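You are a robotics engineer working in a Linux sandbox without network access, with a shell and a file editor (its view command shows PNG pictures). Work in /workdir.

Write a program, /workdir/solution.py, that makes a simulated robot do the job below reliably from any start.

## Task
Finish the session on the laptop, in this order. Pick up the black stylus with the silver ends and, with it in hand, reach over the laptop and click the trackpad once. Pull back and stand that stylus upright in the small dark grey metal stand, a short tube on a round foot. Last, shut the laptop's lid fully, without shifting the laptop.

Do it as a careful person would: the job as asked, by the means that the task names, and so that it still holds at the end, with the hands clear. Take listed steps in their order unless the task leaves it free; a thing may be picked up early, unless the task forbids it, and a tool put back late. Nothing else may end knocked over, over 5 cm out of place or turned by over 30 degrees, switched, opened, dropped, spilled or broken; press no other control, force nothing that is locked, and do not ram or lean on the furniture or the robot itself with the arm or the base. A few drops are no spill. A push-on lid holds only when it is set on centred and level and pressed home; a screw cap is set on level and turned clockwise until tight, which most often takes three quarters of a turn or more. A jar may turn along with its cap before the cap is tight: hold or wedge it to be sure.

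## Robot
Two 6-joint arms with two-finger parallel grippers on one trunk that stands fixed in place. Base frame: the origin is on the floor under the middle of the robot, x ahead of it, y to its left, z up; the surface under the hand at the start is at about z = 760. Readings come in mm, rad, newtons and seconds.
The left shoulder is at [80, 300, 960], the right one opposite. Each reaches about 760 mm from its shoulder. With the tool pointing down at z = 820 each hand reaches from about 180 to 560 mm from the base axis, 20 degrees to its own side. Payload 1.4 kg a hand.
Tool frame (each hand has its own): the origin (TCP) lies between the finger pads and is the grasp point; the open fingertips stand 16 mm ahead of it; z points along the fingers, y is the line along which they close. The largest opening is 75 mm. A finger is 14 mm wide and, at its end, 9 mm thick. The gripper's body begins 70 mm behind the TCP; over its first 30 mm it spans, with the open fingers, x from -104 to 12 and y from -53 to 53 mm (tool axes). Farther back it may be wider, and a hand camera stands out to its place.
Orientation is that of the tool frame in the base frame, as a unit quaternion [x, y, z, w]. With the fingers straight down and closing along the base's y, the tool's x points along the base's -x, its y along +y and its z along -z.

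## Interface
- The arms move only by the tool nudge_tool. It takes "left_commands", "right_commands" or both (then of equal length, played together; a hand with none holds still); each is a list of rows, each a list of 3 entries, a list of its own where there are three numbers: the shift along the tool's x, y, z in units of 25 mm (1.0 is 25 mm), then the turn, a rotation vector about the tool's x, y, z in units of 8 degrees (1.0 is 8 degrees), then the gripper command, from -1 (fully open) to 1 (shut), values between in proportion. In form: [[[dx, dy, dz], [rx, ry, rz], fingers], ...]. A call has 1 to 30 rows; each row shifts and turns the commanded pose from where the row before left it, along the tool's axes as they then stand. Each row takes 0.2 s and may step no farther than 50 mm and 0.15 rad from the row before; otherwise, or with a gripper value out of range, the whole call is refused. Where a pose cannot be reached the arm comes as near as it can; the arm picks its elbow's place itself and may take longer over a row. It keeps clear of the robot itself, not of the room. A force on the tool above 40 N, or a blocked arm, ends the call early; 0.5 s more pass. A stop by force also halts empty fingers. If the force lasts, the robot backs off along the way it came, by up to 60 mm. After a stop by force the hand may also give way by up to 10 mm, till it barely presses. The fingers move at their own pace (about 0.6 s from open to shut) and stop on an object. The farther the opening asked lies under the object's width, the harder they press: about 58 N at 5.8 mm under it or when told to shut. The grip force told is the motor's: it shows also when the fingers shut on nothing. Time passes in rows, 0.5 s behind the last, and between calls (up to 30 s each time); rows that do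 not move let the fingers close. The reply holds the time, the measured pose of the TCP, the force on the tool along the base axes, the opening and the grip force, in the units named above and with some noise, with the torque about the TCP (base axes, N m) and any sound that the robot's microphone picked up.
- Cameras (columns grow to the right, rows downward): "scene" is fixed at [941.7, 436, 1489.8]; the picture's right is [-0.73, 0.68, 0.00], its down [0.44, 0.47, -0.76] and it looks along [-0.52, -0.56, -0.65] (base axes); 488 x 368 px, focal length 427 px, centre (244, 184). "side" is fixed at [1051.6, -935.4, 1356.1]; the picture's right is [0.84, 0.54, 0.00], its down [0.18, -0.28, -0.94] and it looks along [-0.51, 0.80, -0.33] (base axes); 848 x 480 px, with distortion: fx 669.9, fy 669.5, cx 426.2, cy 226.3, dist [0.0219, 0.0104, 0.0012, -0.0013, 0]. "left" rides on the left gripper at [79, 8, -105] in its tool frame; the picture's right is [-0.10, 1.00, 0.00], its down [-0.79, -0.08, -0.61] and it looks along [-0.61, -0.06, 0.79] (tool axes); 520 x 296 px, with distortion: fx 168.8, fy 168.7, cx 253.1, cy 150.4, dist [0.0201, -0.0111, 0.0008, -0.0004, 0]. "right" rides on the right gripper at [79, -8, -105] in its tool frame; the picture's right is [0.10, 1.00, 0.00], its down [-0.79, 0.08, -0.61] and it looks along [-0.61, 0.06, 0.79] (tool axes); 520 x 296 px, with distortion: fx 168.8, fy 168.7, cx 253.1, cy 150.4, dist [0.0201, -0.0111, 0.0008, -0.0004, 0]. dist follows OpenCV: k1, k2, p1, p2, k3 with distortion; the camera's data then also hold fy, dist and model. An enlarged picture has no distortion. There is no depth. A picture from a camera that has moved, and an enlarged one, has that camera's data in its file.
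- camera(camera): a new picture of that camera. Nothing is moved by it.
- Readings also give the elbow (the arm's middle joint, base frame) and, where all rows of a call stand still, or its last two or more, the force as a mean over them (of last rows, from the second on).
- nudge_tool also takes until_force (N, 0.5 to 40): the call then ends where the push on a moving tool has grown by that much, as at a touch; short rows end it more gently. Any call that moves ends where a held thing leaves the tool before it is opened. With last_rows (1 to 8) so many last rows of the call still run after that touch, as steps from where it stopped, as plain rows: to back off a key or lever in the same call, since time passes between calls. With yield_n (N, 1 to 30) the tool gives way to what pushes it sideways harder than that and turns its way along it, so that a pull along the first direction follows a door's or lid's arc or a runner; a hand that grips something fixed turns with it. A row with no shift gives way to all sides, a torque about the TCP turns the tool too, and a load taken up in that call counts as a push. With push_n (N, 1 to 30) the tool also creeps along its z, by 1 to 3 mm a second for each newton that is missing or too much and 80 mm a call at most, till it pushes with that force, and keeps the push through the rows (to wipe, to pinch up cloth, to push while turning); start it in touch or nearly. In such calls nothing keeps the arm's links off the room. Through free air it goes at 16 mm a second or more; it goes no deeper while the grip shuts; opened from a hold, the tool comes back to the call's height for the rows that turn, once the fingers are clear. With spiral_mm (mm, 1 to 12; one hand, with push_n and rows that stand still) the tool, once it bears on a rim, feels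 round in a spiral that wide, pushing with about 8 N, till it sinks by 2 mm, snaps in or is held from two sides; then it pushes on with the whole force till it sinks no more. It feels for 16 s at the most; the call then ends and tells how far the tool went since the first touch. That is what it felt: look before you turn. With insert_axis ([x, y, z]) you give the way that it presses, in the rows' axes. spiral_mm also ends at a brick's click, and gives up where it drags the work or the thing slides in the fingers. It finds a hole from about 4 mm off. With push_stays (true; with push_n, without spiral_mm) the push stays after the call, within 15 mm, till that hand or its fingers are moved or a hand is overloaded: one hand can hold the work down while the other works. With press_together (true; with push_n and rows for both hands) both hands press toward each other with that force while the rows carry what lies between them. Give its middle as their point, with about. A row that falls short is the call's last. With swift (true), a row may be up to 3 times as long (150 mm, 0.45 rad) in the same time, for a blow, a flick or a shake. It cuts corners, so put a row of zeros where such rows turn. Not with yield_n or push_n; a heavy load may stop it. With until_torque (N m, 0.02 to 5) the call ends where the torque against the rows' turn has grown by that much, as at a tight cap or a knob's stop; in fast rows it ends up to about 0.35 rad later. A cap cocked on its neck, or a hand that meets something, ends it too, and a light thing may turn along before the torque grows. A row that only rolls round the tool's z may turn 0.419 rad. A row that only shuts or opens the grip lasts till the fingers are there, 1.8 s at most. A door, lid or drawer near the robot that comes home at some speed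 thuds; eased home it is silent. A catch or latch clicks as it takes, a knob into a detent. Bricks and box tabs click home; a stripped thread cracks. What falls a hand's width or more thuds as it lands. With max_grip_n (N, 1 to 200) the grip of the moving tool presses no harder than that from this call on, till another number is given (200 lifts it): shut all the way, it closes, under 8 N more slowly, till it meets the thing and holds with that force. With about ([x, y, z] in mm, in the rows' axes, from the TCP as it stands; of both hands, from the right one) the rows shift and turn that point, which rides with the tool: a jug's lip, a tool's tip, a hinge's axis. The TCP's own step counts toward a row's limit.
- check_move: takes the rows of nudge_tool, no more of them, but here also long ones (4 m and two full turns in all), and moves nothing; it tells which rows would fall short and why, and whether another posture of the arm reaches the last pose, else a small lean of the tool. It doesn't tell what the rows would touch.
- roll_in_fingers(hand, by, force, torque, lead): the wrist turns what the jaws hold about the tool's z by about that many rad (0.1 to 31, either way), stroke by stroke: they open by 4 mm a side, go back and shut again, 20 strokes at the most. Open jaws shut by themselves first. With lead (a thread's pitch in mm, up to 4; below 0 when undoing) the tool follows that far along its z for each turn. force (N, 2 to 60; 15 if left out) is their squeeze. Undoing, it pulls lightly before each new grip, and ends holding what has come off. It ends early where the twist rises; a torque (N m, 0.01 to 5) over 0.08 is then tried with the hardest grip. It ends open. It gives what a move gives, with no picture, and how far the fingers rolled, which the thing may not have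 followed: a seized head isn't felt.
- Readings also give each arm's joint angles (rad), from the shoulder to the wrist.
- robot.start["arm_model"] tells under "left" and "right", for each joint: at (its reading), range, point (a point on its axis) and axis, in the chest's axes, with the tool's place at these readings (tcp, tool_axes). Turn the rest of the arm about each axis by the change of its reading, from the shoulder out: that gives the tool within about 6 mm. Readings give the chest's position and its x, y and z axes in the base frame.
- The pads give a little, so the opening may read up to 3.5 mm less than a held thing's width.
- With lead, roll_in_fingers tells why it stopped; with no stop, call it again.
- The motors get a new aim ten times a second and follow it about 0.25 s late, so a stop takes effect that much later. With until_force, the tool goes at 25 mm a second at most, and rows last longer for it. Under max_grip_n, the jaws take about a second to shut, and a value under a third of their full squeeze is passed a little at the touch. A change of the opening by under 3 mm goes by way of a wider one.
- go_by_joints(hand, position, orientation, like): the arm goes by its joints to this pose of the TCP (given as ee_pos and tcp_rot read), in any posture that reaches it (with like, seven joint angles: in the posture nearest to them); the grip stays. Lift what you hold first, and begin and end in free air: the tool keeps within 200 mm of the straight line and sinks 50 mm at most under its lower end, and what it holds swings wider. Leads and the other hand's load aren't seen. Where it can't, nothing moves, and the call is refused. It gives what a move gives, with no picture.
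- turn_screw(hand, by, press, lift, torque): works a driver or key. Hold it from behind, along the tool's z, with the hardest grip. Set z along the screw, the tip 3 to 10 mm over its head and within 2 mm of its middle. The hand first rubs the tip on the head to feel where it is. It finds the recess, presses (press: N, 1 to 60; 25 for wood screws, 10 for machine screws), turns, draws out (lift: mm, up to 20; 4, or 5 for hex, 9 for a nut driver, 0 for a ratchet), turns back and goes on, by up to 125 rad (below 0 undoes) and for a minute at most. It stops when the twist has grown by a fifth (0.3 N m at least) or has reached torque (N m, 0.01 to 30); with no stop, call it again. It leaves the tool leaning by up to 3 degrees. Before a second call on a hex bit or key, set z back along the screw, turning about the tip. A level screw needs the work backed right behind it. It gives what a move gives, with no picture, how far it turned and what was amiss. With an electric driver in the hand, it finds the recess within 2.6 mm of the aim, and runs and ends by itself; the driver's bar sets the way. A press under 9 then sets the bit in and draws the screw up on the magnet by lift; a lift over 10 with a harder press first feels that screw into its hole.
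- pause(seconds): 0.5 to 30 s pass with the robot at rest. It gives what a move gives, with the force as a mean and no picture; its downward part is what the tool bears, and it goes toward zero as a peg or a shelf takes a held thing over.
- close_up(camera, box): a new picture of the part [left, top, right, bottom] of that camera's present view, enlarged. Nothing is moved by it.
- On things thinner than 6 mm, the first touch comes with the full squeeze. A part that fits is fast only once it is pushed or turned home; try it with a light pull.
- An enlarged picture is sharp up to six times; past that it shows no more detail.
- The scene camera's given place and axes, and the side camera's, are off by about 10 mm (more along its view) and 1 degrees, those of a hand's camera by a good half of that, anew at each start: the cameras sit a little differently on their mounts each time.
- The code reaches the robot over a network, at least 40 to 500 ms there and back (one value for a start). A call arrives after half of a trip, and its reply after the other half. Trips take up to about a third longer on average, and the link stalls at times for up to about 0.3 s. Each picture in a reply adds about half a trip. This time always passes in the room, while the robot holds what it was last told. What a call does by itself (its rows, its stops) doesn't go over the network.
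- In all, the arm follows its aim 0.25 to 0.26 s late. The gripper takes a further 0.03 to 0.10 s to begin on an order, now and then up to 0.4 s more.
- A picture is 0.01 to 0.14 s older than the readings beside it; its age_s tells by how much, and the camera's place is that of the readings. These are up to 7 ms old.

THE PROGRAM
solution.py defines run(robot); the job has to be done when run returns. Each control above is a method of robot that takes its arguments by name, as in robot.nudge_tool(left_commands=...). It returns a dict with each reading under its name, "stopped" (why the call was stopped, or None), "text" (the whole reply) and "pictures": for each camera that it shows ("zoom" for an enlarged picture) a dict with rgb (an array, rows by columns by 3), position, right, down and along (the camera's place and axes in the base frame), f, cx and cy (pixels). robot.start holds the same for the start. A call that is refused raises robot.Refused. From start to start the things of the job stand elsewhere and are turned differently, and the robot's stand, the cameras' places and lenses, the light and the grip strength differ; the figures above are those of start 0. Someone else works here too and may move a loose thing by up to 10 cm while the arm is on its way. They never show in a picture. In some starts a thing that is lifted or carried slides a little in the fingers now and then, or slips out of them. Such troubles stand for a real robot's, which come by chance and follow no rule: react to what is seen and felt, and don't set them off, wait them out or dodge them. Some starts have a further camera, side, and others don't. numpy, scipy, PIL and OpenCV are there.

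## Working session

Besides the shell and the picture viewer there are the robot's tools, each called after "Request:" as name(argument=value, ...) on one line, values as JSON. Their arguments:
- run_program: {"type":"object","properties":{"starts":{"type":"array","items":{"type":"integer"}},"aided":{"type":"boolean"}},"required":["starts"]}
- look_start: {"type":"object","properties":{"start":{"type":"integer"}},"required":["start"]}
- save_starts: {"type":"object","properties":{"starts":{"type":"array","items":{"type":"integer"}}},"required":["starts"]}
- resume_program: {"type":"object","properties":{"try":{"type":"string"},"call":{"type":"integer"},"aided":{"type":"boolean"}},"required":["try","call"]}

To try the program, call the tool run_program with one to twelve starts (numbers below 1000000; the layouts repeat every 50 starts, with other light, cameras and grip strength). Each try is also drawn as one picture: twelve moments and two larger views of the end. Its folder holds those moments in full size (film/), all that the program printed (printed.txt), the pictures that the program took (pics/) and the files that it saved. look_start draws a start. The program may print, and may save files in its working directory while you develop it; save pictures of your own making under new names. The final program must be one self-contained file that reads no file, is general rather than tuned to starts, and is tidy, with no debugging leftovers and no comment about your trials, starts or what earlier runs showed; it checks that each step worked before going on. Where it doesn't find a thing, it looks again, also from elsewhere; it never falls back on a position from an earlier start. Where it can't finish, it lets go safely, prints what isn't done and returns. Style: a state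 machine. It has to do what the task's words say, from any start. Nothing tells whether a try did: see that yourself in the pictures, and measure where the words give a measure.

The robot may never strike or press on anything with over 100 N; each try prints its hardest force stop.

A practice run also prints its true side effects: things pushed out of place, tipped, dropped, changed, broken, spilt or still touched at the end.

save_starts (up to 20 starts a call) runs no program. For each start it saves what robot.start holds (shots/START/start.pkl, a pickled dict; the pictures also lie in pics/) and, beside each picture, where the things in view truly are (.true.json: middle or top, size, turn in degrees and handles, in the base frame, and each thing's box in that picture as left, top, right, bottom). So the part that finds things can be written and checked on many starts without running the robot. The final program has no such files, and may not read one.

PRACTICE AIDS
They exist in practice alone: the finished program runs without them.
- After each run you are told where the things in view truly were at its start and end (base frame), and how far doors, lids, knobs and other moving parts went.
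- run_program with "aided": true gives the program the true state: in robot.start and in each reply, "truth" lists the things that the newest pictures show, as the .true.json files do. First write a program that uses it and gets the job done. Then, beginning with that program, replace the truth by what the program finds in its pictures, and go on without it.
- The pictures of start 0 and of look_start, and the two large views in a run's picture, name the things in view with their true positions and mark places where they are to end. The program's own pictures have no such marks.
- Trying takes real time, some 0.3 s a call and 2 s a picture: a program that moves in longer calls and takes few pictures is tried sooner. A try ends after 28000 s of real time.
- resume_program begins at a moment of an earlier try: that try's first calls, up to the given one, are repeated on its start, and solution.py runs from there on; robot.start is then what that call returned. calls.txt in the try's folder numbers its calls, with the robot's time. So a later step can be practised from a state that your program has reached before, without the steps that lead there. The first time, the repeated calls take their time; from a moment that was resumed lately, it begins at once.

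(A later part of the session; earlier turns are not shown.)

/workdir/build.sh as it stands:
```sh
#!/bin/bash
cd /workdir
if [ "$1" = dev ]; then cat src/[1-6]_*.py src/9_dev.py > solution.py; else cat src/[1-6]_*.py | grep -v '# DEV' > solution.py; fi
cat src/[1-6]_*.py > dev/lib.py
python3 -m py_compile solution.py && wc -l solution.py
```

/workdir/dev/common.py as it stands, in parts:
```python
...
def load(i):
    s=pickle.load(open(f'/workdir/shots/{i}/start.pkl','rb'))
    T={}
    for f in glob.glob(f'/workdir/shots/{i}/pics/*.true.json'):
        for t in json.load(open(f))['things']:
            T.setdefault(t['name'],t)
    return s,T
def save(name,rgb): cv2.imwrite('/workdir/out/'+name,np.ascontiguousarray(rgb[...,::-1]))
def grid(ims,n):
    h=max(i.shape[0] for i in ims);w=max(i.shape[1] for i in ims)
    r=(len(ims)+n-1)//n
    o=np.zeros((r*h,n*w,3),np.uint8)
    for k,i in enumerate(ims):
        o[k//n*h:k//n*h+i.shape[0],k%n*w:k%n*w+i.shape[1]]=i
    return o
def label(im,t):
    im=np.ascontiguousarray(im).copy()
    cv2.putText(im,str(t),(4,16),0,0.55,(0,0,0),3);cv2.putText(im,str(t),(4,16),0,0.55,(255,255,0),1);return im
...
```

```bash
cd /workdir; ls dev runs; cat dev/common.py; cat dev/exp1.py; cat dev/mock.py
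```

```text
dev:
cal2.py
cal3.py
cal_laptop.py
common.py
core.py
exp1.py
head.py
lib.py
mock.py
vision.py

runs:
003_start0
004_start11
004_start2
005_start19
005_start5
006_start19
import pickle,json,glob,os,numpy as np,cv2
def load(i):
    s=pickle.load(open(f'/workdir/shots/{i}/start.pkl','rb'))
    T={}
    for f in glob.glob(f'/workdir/shots/{i}/pics/*.true.json'):
        for t in json.load(open(f))['things']:
            T.setdefault(t['name'],t)
    return s,T
def save(name,rgb): cv2.imwrite('/workdir/out/'+name,np.ascontiguousarray(rgb[...,::-1]))
def grid(ims,n):
    h=max(i.shape[0] for i in ims);w=max(i.shape[1] for i in ims)
    r=(len(ims)+n-1)//n
    o=np.zeros((r*h,n*w,3),np.uint8)
    for k,i in enumerate(ims):
        o[k//n*h:k//n*h+i.shape[0],k%n*w:k%n*w+i.shape[1]]=i
    return o
def label(im,t):
    im=np.ascontiguousarray(im).copy()
    cv2.putText(im,str(t),(4,16),0,0.55,(0,0,0),3);cv2.putText(im,str(t),(4,16),0,0.55,(255,255,0),1);return im
def runpics(run):
    fs=sorted(glob.glob(f'/workdir/runs/{run}/pics/*.png'));o=[]
    for f in fs:
        p=json.load(open(f[:-3]+'json'));p={k:(np.array(v) if isinstance(v,list) else v) for k,v in p.items()}
        p['rgb']=cv2.imread(f)[...,::-1].copy();p['name']=os.path.basename(f)[:-4];o.append(p)
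    return o
def sheet(run,a=4,b=None,n=4,name='a.png',w=480):
    P=runpics(run)[a:b]
    save(name,grid([label(cv2.resize(p['rgb'],(w,int(p['rgb'].shape[0]*min(w/p['rgb'].shape[1],w*.57/p['rgb'].shape[0]))),interpolation=cv2.INTER_AREA),p['name']) for p in P],n))
def project(p,X):
    d=np.asarray(X,float)-p['position'];z=d@p['along'];x=d@p['right']/z;y=d@p['down']/z
    if 'dist' in p:
        k1,k2,p1,p2,k3=p['dist'];r=x*x+y*y;g=1+k1*r+k2*r*r
        x,y=x*g+2*p1*x*y+p2*(r+2*x*x),y*g+p1*(r+2*y*y)+2*p2*x*y
    return np.stack([p['cx']+p['f']*x,p['cy']+p.get('fy',p['f'])*y],-1)
def rect(p,o,a,b,ra,rb,s=1.):
    A,B=np.meshgrid(np.arange(*ra,1/s),np.arange(*rb,1/s));u=project(p,o+A[...,None]*np.array(a)+B[...,None]*np.array(b)).astype(np.float32)-.5
    return cv2.remap(p['rgb'],u[...,0],u[...,1],cv2.INTER_CUBIC)
import pickle
def proj(p,X):
    d=np.array(X,float)-p['position'];z=d@p['along']
    return np.stack([p['cx']+p['f']*(d@p['right'])/z,p['cy']+p['f']*(d@p['down'])/z],-1)
def run(robot):
    log=[]
    try: go(robot,log)
    finally: pickle.dump(log,open('log.pkl','wb'));print('.'*10)
def go(robot,log):
    L=Arm(robot,'left');Rt=Arm(robot,'right')
    def tr(r):
        o={}
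        for t in r['truth']:
            if 'key' not in t['name']: o.setdefault(t['name'],{}).update(t)
        return o
    T=tr(robot.start);cams=dict(robot.start['pictures'])
    def pic(tag,cam,box=None):
        r=robot.camera(camera=cam) if box is None else robot.close_up(camera=cam,box=[int(round(b)) for b in box])
        p=list(r['pictures'].values())[0]
        if box is None: cams[cam]=p
        log.append(dict(tag=tag,cam=cam,pic=p,T=L.T,TR=Rt.T,open=float(L.get('opening')),truth=tr(r)));T.update(tr(r))
    def at(tag,cam,X,h):
        u=proj(cams[cam],X);H,W=cams[cam]['rgb'].shape[:2];w=h*W/H
        u=np.clip(u,[w/2,h/2],[W-w/2,H-h/2]);pic(tag,cam,[u[0]-w/2,u[1]-h/2,u[0]+w/2,u[1]+h/2])
    def show(t,A=L):
        extra={k:v for k,v in A.r.items() if k not in('text','truth','pictures') and not k.startswith(('left','right','chest','stop','clock'))}
        print(t,A.T[:3,3].round(1),A.get('contact_force'),A.get('opening'),extra)
    def sty():
        T.update(tr(L.r));s=T['stylus'];return s['centre'],s['yaw'],s['tilt']
    def steps(tag,A,n,d,f=lambda:''):
        for i in range(n):
            A.play([frame(A.T[:3,:3],A.T[:3,3]+[0,0,-d]),frame(A.T[:3,:3],A.T[:3,3]+[0,0,-d])]);show(tag+str(f()),A)
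    P0=np.array(T['stylus stand']['top']);piv=np.array(T['laptop lid']['pivot'])
    Rt.grip=1.;Rt.swing(frame(pointing(0.35,np.radians(55)),[350,-250,1060]));pic('rsurvey','right');pic('rsurvey_z','right',[130,0,390,148])
    pic('fingers','left',[190,100,320,174])
    L.swing(frame(pointing(-0.45,np.radians(68)),[430,240,980]));pic('survey','left')
    for b in ([0,0,260,148],[260,0,520,148],[0,148,260,296]): pic('survey_z','left',b)
    c=np.array(T['stylus']['centre']);d=-heading(np.radians(T['stylus']['yaw']))
    R=np.column_stack([d,np.cross(-UP,d),-UP])@rot([0,np.radians(25),0]);G=frame(R,c-3*d-R@[0,0,11])
    up=lambda A,h:frame(A[:3,:3],A[:3,3]+[0,0,h])
    L.swing(up(G,90));L.settle(up(G,90));pic('look','left');at('look_z','left',c,100)
    L.grip=0.;L.line(up(G,25));L.settle(up(G,25));pic('near','left');at('near_z','left',c,150);show('near')
    L.line(up(G,14));steps('touch',L,9,2.5);print(G[:3,3])
    pic('touch','left');at('touch_s','scene',c+[0,0,30],100);at('touch_s','side',c+[0,0,30],130)
    L.line(up(L.T,4));show('back')
    L.fingers(0,5);show('shut');print(sty())
    L.line(up(L.T,100));show('lift');print(sty());pic('held','left');pic('held_z','left',[200,45,320,113]);pic('held_z','left',[170,40,360,148])
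    P=np.array(T['trackpad']['centre']);yaw=np.arctan2(*(P-L.base)[1::-1]);R=pointing(yaw,np.radians(25));tip=np.array([58,0,38.])
    H=frame(R,P-R@tip)
    L.swing(frame(pointing(-0.5,np.radians(25)),[400,130,950]));pic('way','left')
    L.swing(up(H,60));L.settle(up(H,60));print(sty());pic('pad60','left');pic('pad60_z','left',[130,0,390,148])
    L.line(up(H,20));L.settle(up(H,20));show('pad20');print(sty());pic('pad20','left');at('pad_s','scene',P+[0,0,40],100)
    L.line(up(L.T,-max(0,sty()[0][2]-61-769-7)));steps('click',L,8,2,lambda:(sty()[0],T['trackpad']['now']));pic('click','left')
    L.r=robot.pause(seconds=0.5);show('p');print(sty(),T['trackpad']['now'])
    L.line(up(H,60));show('off');pic('clicked','left')
    L.swing(frame(pointing(-0.4,np.radians(25)),[400,160,950]))
    P=P0;yaw=np.arctan2(*(P-L.base)[1::-1]);R=pointing(yaw,np.radians(25));H=frame(R,P-R@tip)
    F=frame(R,H[:3,3]-90*heading(yaw)+[0,0,40]);L.swing(up(F,40));L.line(F);L.settle(F);pic('far','left');at('far_z','left',P+[0,0,15],80)
    L.line(up(F,30));L.line(up(H,70));H=up(H,52)
    for i in range(4):
        L.line(H);L.settle(H);c,yw,tl=sty();print('hover',c,yw,tl)
        ax=np.sin(np.radians(tl))*UP+np.cos(np.radians(tl))*heading(np.radians(yw))
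        e=P+[0,0,52]-(np.array(c)-61*ax);C=rot(np.cross(ax,UP));t=apply(L.T,tip)
        if i in(0,3): pic('hover','left');pic('hover_z','left',[215,10,303,60]);pic('hover_z','left',[200,10,320,110]);at('hover_s','scene',P+[0,0,50],61)
        if tl>75: R=C@L.T[:3,:3];H=frame(R,t+e-R@tip)
    H=L.T
    assert sty()[2]>80 or hasattr(robot,'fake')
    for k in range(1,6):
        L.line(up(H,-9*k),step=5);show('in');print(sty(),T['stylus stand'])
    steps('bottom',L,3,2,sty)
    pic('in','left');at('in_s','scene',P+[0,0,50],100)
    L.fingers(35);L.line(frame(L.T[:3,:3],L.T[:3,3]-70*L.T[:3,2]));pic('out','left');print(sty())
    L.line(up(L.T,100));L.swing(frame(pointing(0,np.radians(90)),[330,230,1000]))
    Rt.swing(frame(pointing(1.2,np.radians(35)),[260,-30,1030]));pic('hand','right');at('hand_z','right',L.T[:3,3]+[30,0,50],110)
    Rt.swing(frame(pointing(0.35,np.radians(55)),[350,-250,1060]))
    y=piv[1]-70;yaw=np.arctan2(y+300,piv[0]-60)
    def lid(th,ph,l=35,lift=0):
        th,ph=np.radians(th),np.radians(ph);er=np.array([-np.cos(th),0,np.sin(th)]);en=np.array([np.sin(th),0,np.cos(th)])
        e=np.array([piv[0],y,piv[2]])+224*er+11*en;R=pointing(yaw,ph)
        tip=e+l*(R[:,2] if ph<th else -er)+lift*UP
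        return frame(R,tip-R@[6,0,16])
    Rt.swing(frame(lid(94,40)[:3,:3],lid(94,40)[:3,3]+[-100,0,50]));pic('lid0','right')
    Rt.line(lid(94,40,lift=40));Rt.settle(lid(94,40,lift=40));pic('lid1','right')
    for th in (94,88,80,70,60,50,40,30,20,14,8,4,1,-1,-3,-5):
        Rt.line(lid(th,np.interp(th,[0,60,94],[70,65,40])),step=10);T.update(tr(Rt.r));show('lid %d '%th+str((T['laptop lid']['now'],T['laptop lid']['pivot'])),Rt)
        if th in(70,20,-3):pic('lid','right')
    Rt.line(up(Rt.T,100));Rt.swing(frame(pointing(0.35,np.radians(55)),[350,-250,1060]));pic('shut','right')
import sys,runpy,io,contextlib,os
from common import *
from core import frame,rot,Rotation
class Fake:
    fake=1
    class Refused(Exception):pass
    def __init__(s,i):
        s.start,_=load(i);s.start['truth']=json.load(open(f'/workdir/shots/{i}/pics/000_scene.true.json'))['things'];s.r=dict(s.start)
    def nudge_tool(s,**k):
        r=dict(s.r)
        for side in('left','right'):
            T=frame(Rotation.from_quat(r[side+'_tcp_rot']).as_matrix(),r[side+'_ee_pos'])
            rows=k.get(side+'_commands',[]);assert len(rows)<=30
            for d,w,g in rows:
                d=np.array(d)*25;w=np.radians(np.array(w)*8);assert np.linalg.norm(d)<=50 and np.linalg.norm(w)<=.15 and abs(g)<=1
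                T=T@frame(rot(w),d)
            r[side+'_ee_pos']=T[:3,3].tolist();r[side+'_tcp_rot']=Rotation.from_matrix(T[:3,:3]).as_quat().tolist()
        s.r=r;return r
    def pause(s,seconds):return s.r
    def camera(s,camera):return dict(s.r,pictures={camera:s.start['pictures'][camera]})
    def close_up(s,camera,box):return dict(s.r,pictures={'zoom':s.start['pictures'][camera]})
if __name__=='__main__':
    os.chdir('/tmp')
    with contextlib.redirect_stdout(io.StringIO()): runpy.run_path('/workdir/solution.py')['run'](Fake(int(sys.argv[1])))
    print('ok')
```

View /workdir/start0/pics/000_scene.png

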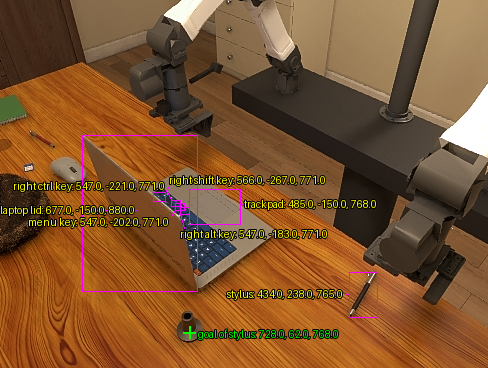

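```bash
cd /workdir; ./build.sh; cd dev; cat > /tmp/lay.py <<'E'
import sys; sys.path.insert(0,'/workdir/dev')
from common import *
for i in range(40):
    s,T=load(i)
    st=T.get('stylus',{});sd=T.get('stylus stand',{});l=T.get('laptop lid',{})
    print(i,l.get('pivot'),st.get('centre'),st.get('yaw'),sd.get('top',sd.get('centre')),np.round(s['left_ee_pos']).tolist(), np.round(s['arm_model']['left']['point'][0]+np.array(s['chest position'])).tolist(),'side' in s['pictures'])
E
python3 /tmp/lay.py; python3 - <<'E'
import pickle
L=pickle.load(open('/workdir/runs/006_start19/log.pkl','rb'))
print([(i,l['tag'],l['cam']) for i,l in enumerate(L)])
E
cat /workdir/runs/006_start19/printed.txt | cut -c1-220 | head -90; ls /workdir/runs/006_start19
```

```text
704 solution.py
0 [660.0, -150.0, 769.0] [434.0, 238.0, 765.0] -169.0 [728.0, 62.0, 768.0] [399.0, 303.0, 885.0] [60.0, 300.0, 919.0] True
1 [660.0, -50.0, 769.0] [433.0, 195.0, 765.0] 79.0 [649.0, 261.0, 768.0] [397.0, 301.0, 885.0] [60.0, 300.0, 919.0] True
2 [610.0, -100.0, 769.0] [361.0, 206.0, 765.0] 35.0 [666.0, 204.0, 768.0] [393.0, 301.0, 888.0] [60.0, 300.0, 919.0] True
3 [660.0, -100.0, 769.0] [586.0, 99.0, 765.0] 15.0 [744.0, 209.0, 768.0] [398.0, 300.0, 885.0] [60.0, 300.0, 919.0] True
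4 [560.0, -50.0, 769.0] [428.0, 366.0, 765.0] -104.0 [544.0, 241.0, 768.0] [397.0, 297.0, 886.0] [60.0, 300.0, 919.0] True
5 [610.0, -100.0, 769.0] [443.0, 322.0, 765.0] 74.0 [551.0, 308.0, 768.0] [397.0, 301.0, 893.0] [60.0, 300.0, 919.0] True
6 [660.0, -100.0, 769.0] [512.0, 157.0, 765.0] -126.0 [576.0, 269.0, 768.0] [398.0, 300.0, 884.0] [60.0, 300.0, 919.0] True
7 [560.0, -50.0, 769.0] [430.0, 179.0, 765.0] -5.0 [626.0, 243.0, 768.0] [398.0, 301.0, 885.0] [60.0, 300.0, 919.0] True
8 [610.0, -150.0, 769.0] [321.0, 193.0, 765.0] 28.0 [556.0, 243.0, 768.0] [398.0, 303.0, 886.0] [60.0, 300.0, 919.0] True
9 [610.0, -50.0, 769.0] [408.0, 200.0, 765.0] -173.0 [590.0, 345.0, 768.0] [398.0, 299.0, 886.0] [60.0, 300.0, 919.0] True
10 [660.0, -100.0, 769.0] [487.0, 108.0, 765.0] -6.0 [621.0, 312.0, 768.0] [398.0, 303.0, 885.0] [60.0, 300.0, 919.0] True
11 [610.0, -100.0, 769.0] [382.0, 254.0, 765.0] 93.0 [535.0, 271.0, 768.0] [397.0, 299.0, 885.0] [60.0, 300.0, 919.0] True
12 [610.0, -50.0, 769.0] [496.0, 323.0, 765.0] -2.0 [552.0, 175.0, 768.0] [306.0, 559.0, 887.0] [60.0, 300.0, 919.0] True
13 [610.0, -150.0, 769.0] [372.0, 170.0, 765.0] 130.0 [460.0, 159.0, 768.0] [398.0, 300.0, 885.0] [60.0, 300.0, 919.0] True
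14 [560.0, -100.0, 769.0] [280.0, 237.0, 765.0] 88.0 [524.0, 197.0, 768.0] [398.0, 299.0, 885.0] [60.0, 300.0, 919.0] True
15 [610.0, -50.0, 769.0] [553.0, 297.0, 765.0] -161.0 [527.0, 175.0, 768.0] [308.0, 556.0, 888.0] [60.0, 300.0, 919.0] True
16 [610.0, -100.0, 769.0] [518.0, 188.0, 765.0] 9.0 [614.0, 101.0, 768.0] [396.0, 303.0, 888.0] [60.0, 300.0, 919.0] True
17 [610.0, -100.0, 769.0] [519.0, 266.0, 765.0] 78.0 [621.0, 196.0, 768.0] [399.0, 301.0, 886.0] [60.0, 300.0, 919.0] True
18 [610.0, -150.0, 769.0] [503.0, 160.0, 765.0] -161.0 [677.0, 33.0, 768.0] [398.0, 300.0, 886.0] [60.0, 300.0, 919.0] True
19 [660.0, -100.0, 769.0] [386.0, 176.0, 765.0] -108.0 [581.0, 249.0, 768.0] [399.0, 303.0, 885.0] [60.0, 300.0, 919.0] True
20 [610.0, -100.0, 769.0] [404.0, 291.0, 765.0] 108.0 [524.0, 239.0, 768.0] [397.0, 302.0, 886.0] [60.0, 300.0, 919.0] True
21 [610.0, -50.0, 769.0] [483.0, 159.0, 765.0] 14.0 [543.0, 309.0, 768.0] [397.0, 300.0, 886.0] [60.0, 300.0, 919.0] True
22 [610.0, -150.0, 769.0] [411.0, 108.0, 765.0] 4.0 [505.0, 167.0, 768.0] [398.0, 302.0, 885.0] [60.0, 300.0, 919.0] True
23 [610.0, -150.0, 769.0] [537.0, 113.0, 765.0] -119.0 [663.0, 78.0, 768.0] [399.0, 303.0, 886.0] [60.0, 300.0, 919.0] True
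24 [610.0, -100.0, 769.0] [550.0, 220.0, 765.0] -166.0 [716.0, 213.0, 768.0] [397.0, 302.0, 886.0] [60.0, 300.0, 919.0] True
25 [610.0, -50.0, 769.0] [369.0, 355.0, 765.0] 159.0 [635.0, 255.0, 768.0] [397.0, 300.0, 885.0] [60.0, 300.0, 919.0] True
26 [560.0, -150.0, 769.0] [394.0, 224.0, 765.0] -122.0 [508.0, 211.0, 768.0] [397.0, 300.0, 884.0] [60.0, 300.0, 919.0] True
27 [660.0, -150.0, 769.0] [635.0, 114.0, 765.0] -141.0 [596.0, 210.0, 768.0] [398.0, 300.0, 886.0] [60.0, 300.0, 919.0] True
28 [660.0, -100.0, 769.0] [611.0, 215.0, 765.0] -43.0 [753.0, 196.0, 768.0] [394.0, 303.0, 891.0] [60.0, 300.0, 919.0] True
29 [610.0, -100.0, 769.0] [462.0, 287.0, 765.0] -148.0 [671.0, 217.0, 768.0] [397.0, 299.0, 885.0] [60.0, 300.0, 919.0] True
30 [610.0, -100.0, 769.0] [406.0, 157.0, 765.0] 121.0 [541.0, 101.0, 768.0] [398.0, 303.0, 886.0] [60.0, 300.0, 919.0] True
31 [610.0, -50.0, 769.0] [497.0, 331.0, 765.0] -5.0 [665.0, 126.0, 768.0] [309.0, 554.0, 887.0] [60.0, 300.0, 919.0] True
32 [560.0, -50.0, 769.0] [418.0, 204.0, 765.0] 56.0 [543.0, 321.0, 768.0] [397.0, 299.0, 885.0] [60.0, 300.0, 919.0] True
33 [610.0, -50.0, 769.0] [406.0, 380.0, 765.0] 133.0 [537.0, 344.0, 768.0] [399.0, 297.0, 887.0] [60.0, 300.0, 919.0] True
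34 [610.0, -100.0, 769.0] [350.0, 168.0, 765.0] 170.0 [547.0, 256.0, 768.0] [396.0, 303.0, 885.0] [60.0, 300.0, 919.0] True
35 [660.0, -150.0, 769.0] [475.0, 254.0, 765.0] 141.0 [638.0, 239.0, 768.0] [397.0, 298.0, 885.0] [60.0, 300.0, 919.0] True
36 [660.0, -100.0, 769.0] [444.0, 156.0, 765.0] 105.0 [742.0, 204.0, 768.0] [398.0, 303.0, 885.0] [60.0, 300.0, 919.0] True
37 [560.0, -100.0, 769.0] [346.0, 297.0, 765.0] 13.0 [639.0, 222.0, 768.0] [398.0, 302.0, 886.0] [60.0, 300.0, 919.0] True
38 [610.0, -100.0, 769.0] [380.0, 103.0, 765.0] -178.0 [650.0, 178.0, 768.0] [396.0, 299.0, 886.0] [60.0, 300.0, 919.0] True
39 [610.0, -50.0, 769.0] [351.0, 266.0, 765.0] -168.0 [685.0, 183.0, 768.0] [398.0, 298.0, 886.0] [60.0, 300.0, 919.0] True
[(0, 'rsurvey', 'right'), (1, 'rsurvey_z', 'right'), (2, 'fingers', 'left'), (3, 'survey', 'left'), (4, 'survey_z', 'left'), (5, 'survey_z', 'left'), (6, 'survey_z', 'left'), (7, 'look', 'left'), (8, 'look_z', 'left'), (9, 'near', 'left'), (10, 'near_z', 'left'), (11, 'touch', 'left'), (12, 'touch_s', 'scene'), (13, 'touch_s', 'side'), (14, 'held', 'left'), (15, 'held_z', 'left'), (16, 'held_z', 'left'), (17, 'way', 'left'), (18, 'pad60', 'left'), (19, 'pad60_z', 'left'), (20, 'pad20', 'left'), (21, 'pad_s', 'scene'), (22, 'click', 'left'), (23, 'clicked', 'left'), (24, 'far', 'left'), (25, 'far_z', 'left'), (26, 'hover', 'left'), (27, 'hover_z', 'left'), (28, 'hover_z', 'left'), (29, 'hover_s', 'scene'), (30, 'hover', 'left'), (31, 'hover_z', 'left'), (32, 'hover_z', 'left'), (33, 'hover_s', 'scene'), (34, 'in', 'left'), (35, 'in_s', 'scene'), (36, 'out', 'left'), (37, 'hand', 'right'), (38, 'hand_z', 'right'), (39, 'lid0', 'right'), (40, 'lid1', 'right'), (41, 'lid', 'right'), (42, 'lid', 'right'), (43, 'lid', 'right'), (44, 'shut', 'right')]
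near [384.2 169.1 799.7] [ 0.2 -0.1  1.3] 37.9 {}
touch [384.  168.3 786.8] [ 0.2 -0.2  1.9] 37.9 {}
touch [383.6 168.1 784.4] [-1.4 -0.1  3.2] 37.9 {}
touch [383.5 168.4 781.8] [-0.3 -0.3  2.3] 37.9 {}
touch [383.4 168.4 778.6] [1.2 0.  1.6] 37.9 {}
touch [383.4 168.3 776.5] [-0.5  1.1  0.9] 37.9 {}
touch [383.7 168.8 774.1] [ 0.8 -0.4  1.6] 37.9 {}
touch [383.8 168.7 773.4] [0.1 0.3 3.1] 37.9 {}
touch [383.9 168.7 773.2] [-1.1  0.7  4.6] 37.9 {}
touch [384.1 168.6 772.9] [-1.4  0.9  5.4] 37.9 {}
[383.63639054 168.72555808 774.96938566]
back [383.9 168.8 773.4] [-0.5  0.5  4.6] 37.9 {}
shut [383.7 169.4 773.3] [0.  0.  2.7] 7.6 {}
([392.0, 174.0, 765.0], -110.0, 3)
lift [381.7 171.7 861.7] [ 3.8 -3.3 -1.7] 7.6 {}
([389.0, 176.0, 852.0], -110.0, 4)
([493.0, -98.0, 885.0], -147.0, 91)
pad20 [477.7 -93.2 855.9] [-0.6 -0.4  1.1] 7.6 {}
([492.0, -97.0, 843.0], -143.0, 91)
click([493.0, -98.0, 835.0], -0.0) [478.8 -93.2 847.8] [ 0.2 -0.3  1.4] 7.6 {}
click([493.0, -98.0, 832.0], -0.0) [478.6 -93.  845. ] [0.5 0.5 2.4] 7.6 {}
click([493.0, -98.0, 831.0], -0.0) [478.2 -93.4 843.7] [ 1.8 -0.8  0.3] 7.6 {}
click([493.0, -98.0, 830.0], -0.0) [479.4 -93.2 842.9] [ 0.  -0.2  2.2] 7.6 {}
click([494.0, -98.0, 830.0], -0.0) [479.3 -93.6 842.6] [-0.3 -0.4  2.4] 7.6 {}
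click([495.0, -99.0, 830.0], -0.0) [480.1 -94.4 842.4] [-0.8  0.3  3.2] 7.6 {}
click([495.0, -100.0, 830.0], -0.0) [480.6 -95.1 842.5] [-0.3 -0.8  2.9] 7.6 {}
click([496.0, -100.0, 830.0], 0.0) [481.  -95.6 842.4] [ 0.  -0.3  3. ] 7.6 {}
p [481.  -95.6 842.3] [-0.2 -1.1  3.5] 7.6 {}
([496.0, -100.0, 830.0], -172.0, 93) 0.0
off [472.  -88.4 873.2] [ 1.9 -1.5 -3.8] 7.6 {}
hover [587.0, 251.0, 878.0] -114.0 91
hover [580.0, 249.0, 881.0] -115.0 91
hover [582.0, 249.0, 884.0] -119.0 92
hover [580.0, 248.0, 879.0] -117.0 93
in [565.7 246.4 883.3] [-2.1  1.1  2.8] 7.9 {}
([581.0, 248.0, 874.0], -117.0, 93) {'name': 'stylus stand', 'top': [581.0, 249.0, 768.0], 'size': [48.0, 48.0, 50.0], 'yaw': 140.0, 'centre': [581.0, 249.0, 785.0], 'tilt': 0, 'foot_top_z': [760.0, 810.0]}
in [569.  246.1 879.2] [-0.7 -0.2  3.2] 7.9 {}
([585.0, 247.0, 871.0], -127.0, 94) {'name': 'stylus stand', 'top': [582.0, 249.0, 768.0], 'size': [48.0, 48.0, 50.0], 'yaw': 139.0, 'centre': [582.0, 249.0, 785.0], 'tilt': 0, 'foot_top_z': [760.0, 810.0]}
in [572.2 245.7 874.5] [-0.4  0.2  4.3] 7.9 {}
([588.0, 247.0, 867.0], -136.0, 96) {'name': 'stylus stand', 'top': [581.0, 249.0, 768.0], 'size': [48.0, 48.0, 50.0], 'yaw': 139.0, 'centre': [581.0, 249.0, 785.0], 'tilt': 0, 'foot_top_z': [760.0, 810.0]}
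in [561.9 247.5 844.8] [ 0.1 -0.1  2.3] 7.8 {}
([577.0, 249.0, 836.0], -98.0, 90) {'name': 'stylus stand', 'top': [563.0, 248.0, 768.0], 'size': [48.0, 48.0, 50.0], 'yaw': 142.0, 'centre': [563.0, 248.0, 785.0], 'tilt': 0, 'foot_top_z': [760.0, 810.0]}
in [559.5 246.3 838.1] [1.2 0.7 1.6] 7.8 {}
([575.0, 248.0, 829.0], -97.0, 90) {'name': 'stylus stand', 'top': [557.0, 248.0, 768.0], 'size': [48.0, 48.0, 50.0], 'yaw': 145.0, 'centre': [557.0, 248.0, 785.0], 'tilt': 0, 'foot_top_z': [760.0, 810.0]}
bottom([575.0, 248.0, 829.0], -98.0, 90) [560.1 247.  837.3] [-0.3 -0.5  3.2] 7.8 {}
bottom([576.0, 248.0, 829.0], -100.0, 91) [560.9 247.2 836.9] [ 0.2 -1.   3.3] 7.8 {}
bottom([576.0, 248.0, 828.0], -102.0, 91) [561.  247.4 836.7] [ 0.7 -0.6  3.5] 8.2 {}
([596.0, 225.0, 766.0], -157.0, 25)
lid 94 (95.7, [660.0, -100.0, 769.0]) [ 677.2 -164.9 1017.4] [-2.  -0.1  0.1] 0.1 {}
lid 88 (95.7, [660.0, -100.0, 769.0]) [ 673.3 -166.1  987.8] [10.   3.1  1.3] 0.1 {}
lid 80 (95.7, [660.0, -100.0, 769.0]) [ 661.9 -167.1 1003.9] [3.8 0.4 0.4] 0.1 {}
lid 70 (95.7, [660.0, -100.0, 769.0]) [ 604.5 -171.5  967.6] [-5.  -2.  -1.7] 0.1 {}
lid 60 (95.7, [660.0, -100.0, 769.0]) [ 577.2 -168.5  949.2] [10.7  2.2  3.1] 0.1 {}
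lid 50 (95.7, [660.0, -100.0, 769.0]) [ 543.1 -171.9  938.2] [7.5 1.4 1.3] 0.1 {}
lid 40 (95.7, [660.0, -100.0, 769.0]) [ 521.2 -167.6  916.5] [7.9 1.  1.3] 0.1 {}
lid 30 (95.7, [660.0, -100.0, 769.0]) [ 500.8 -170.5  890. ] [ 2.5  0.1 -1.8] 0.1 {}
lid 20 (95.7, [660.0, -100.0, 769.0]) [ 486.4 -170.4  864.9] [4.2 1.1 0.5] 0.1 {}
lid 14 (95.7, [660.0, -100.0, 769.0]) [ 480.5 -168.7  847.7] [1.7 0.1 2.7] 0.1 {}
lid 8 (95.7, [660.0, -100.0, 769.0]) [ 475.  -169.5  825. ] [-0.7 -0.8  1.7] 0.1 {}
lid 4 (95.7, [660.0, -100.0, 769.0]) [ 472.5 -169.3  810.1] [4.6 0.4 0.4] 0.1 {}
lid 1 (95.7, [660.0, -100.0, 769.0]) [ 470.8 -170.1  800.3] [-3.1 -0.5  2.1] 0.1 {}
lid -1 (95.7, [660.0, -100.0, 769.0]) [ 471.8 -169.7  793.6] [0.  0.3 2.1] 0.1 {}
lid -3 (95.7, [660.0, -100.0, 769.0]) [ 470.4 -169.7  787.3] [0.1 0.  2.4] 0.1 {}
lid -5 (95.7, [660.0, -100.0, 769.0]) [ 471.2 -170.4  782.1] [-0.6 -1.5  3.6] 0.1 {}
..........
calls.txt
film
film.png
log.pkl
pics
printed.txt
solution.py
```

```bash
cd /workdir/dev; python3 - <<'E'
from common import *
L=pickle.load(open('/workdir/runs/006_start19/log.pkl','rb'))
idx=[0,3,7,9,14,15,18,20,24,25,26,27,28,34,39,40]
save('a.png',grid([label(cv2.resize(L[i]['pic']['rgb'],(440,250),interpolation=cv2.INTER_AREA),f"{i} {L[i]['tag']}") for i in idx],4))
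E
```

```text
(no output)
```

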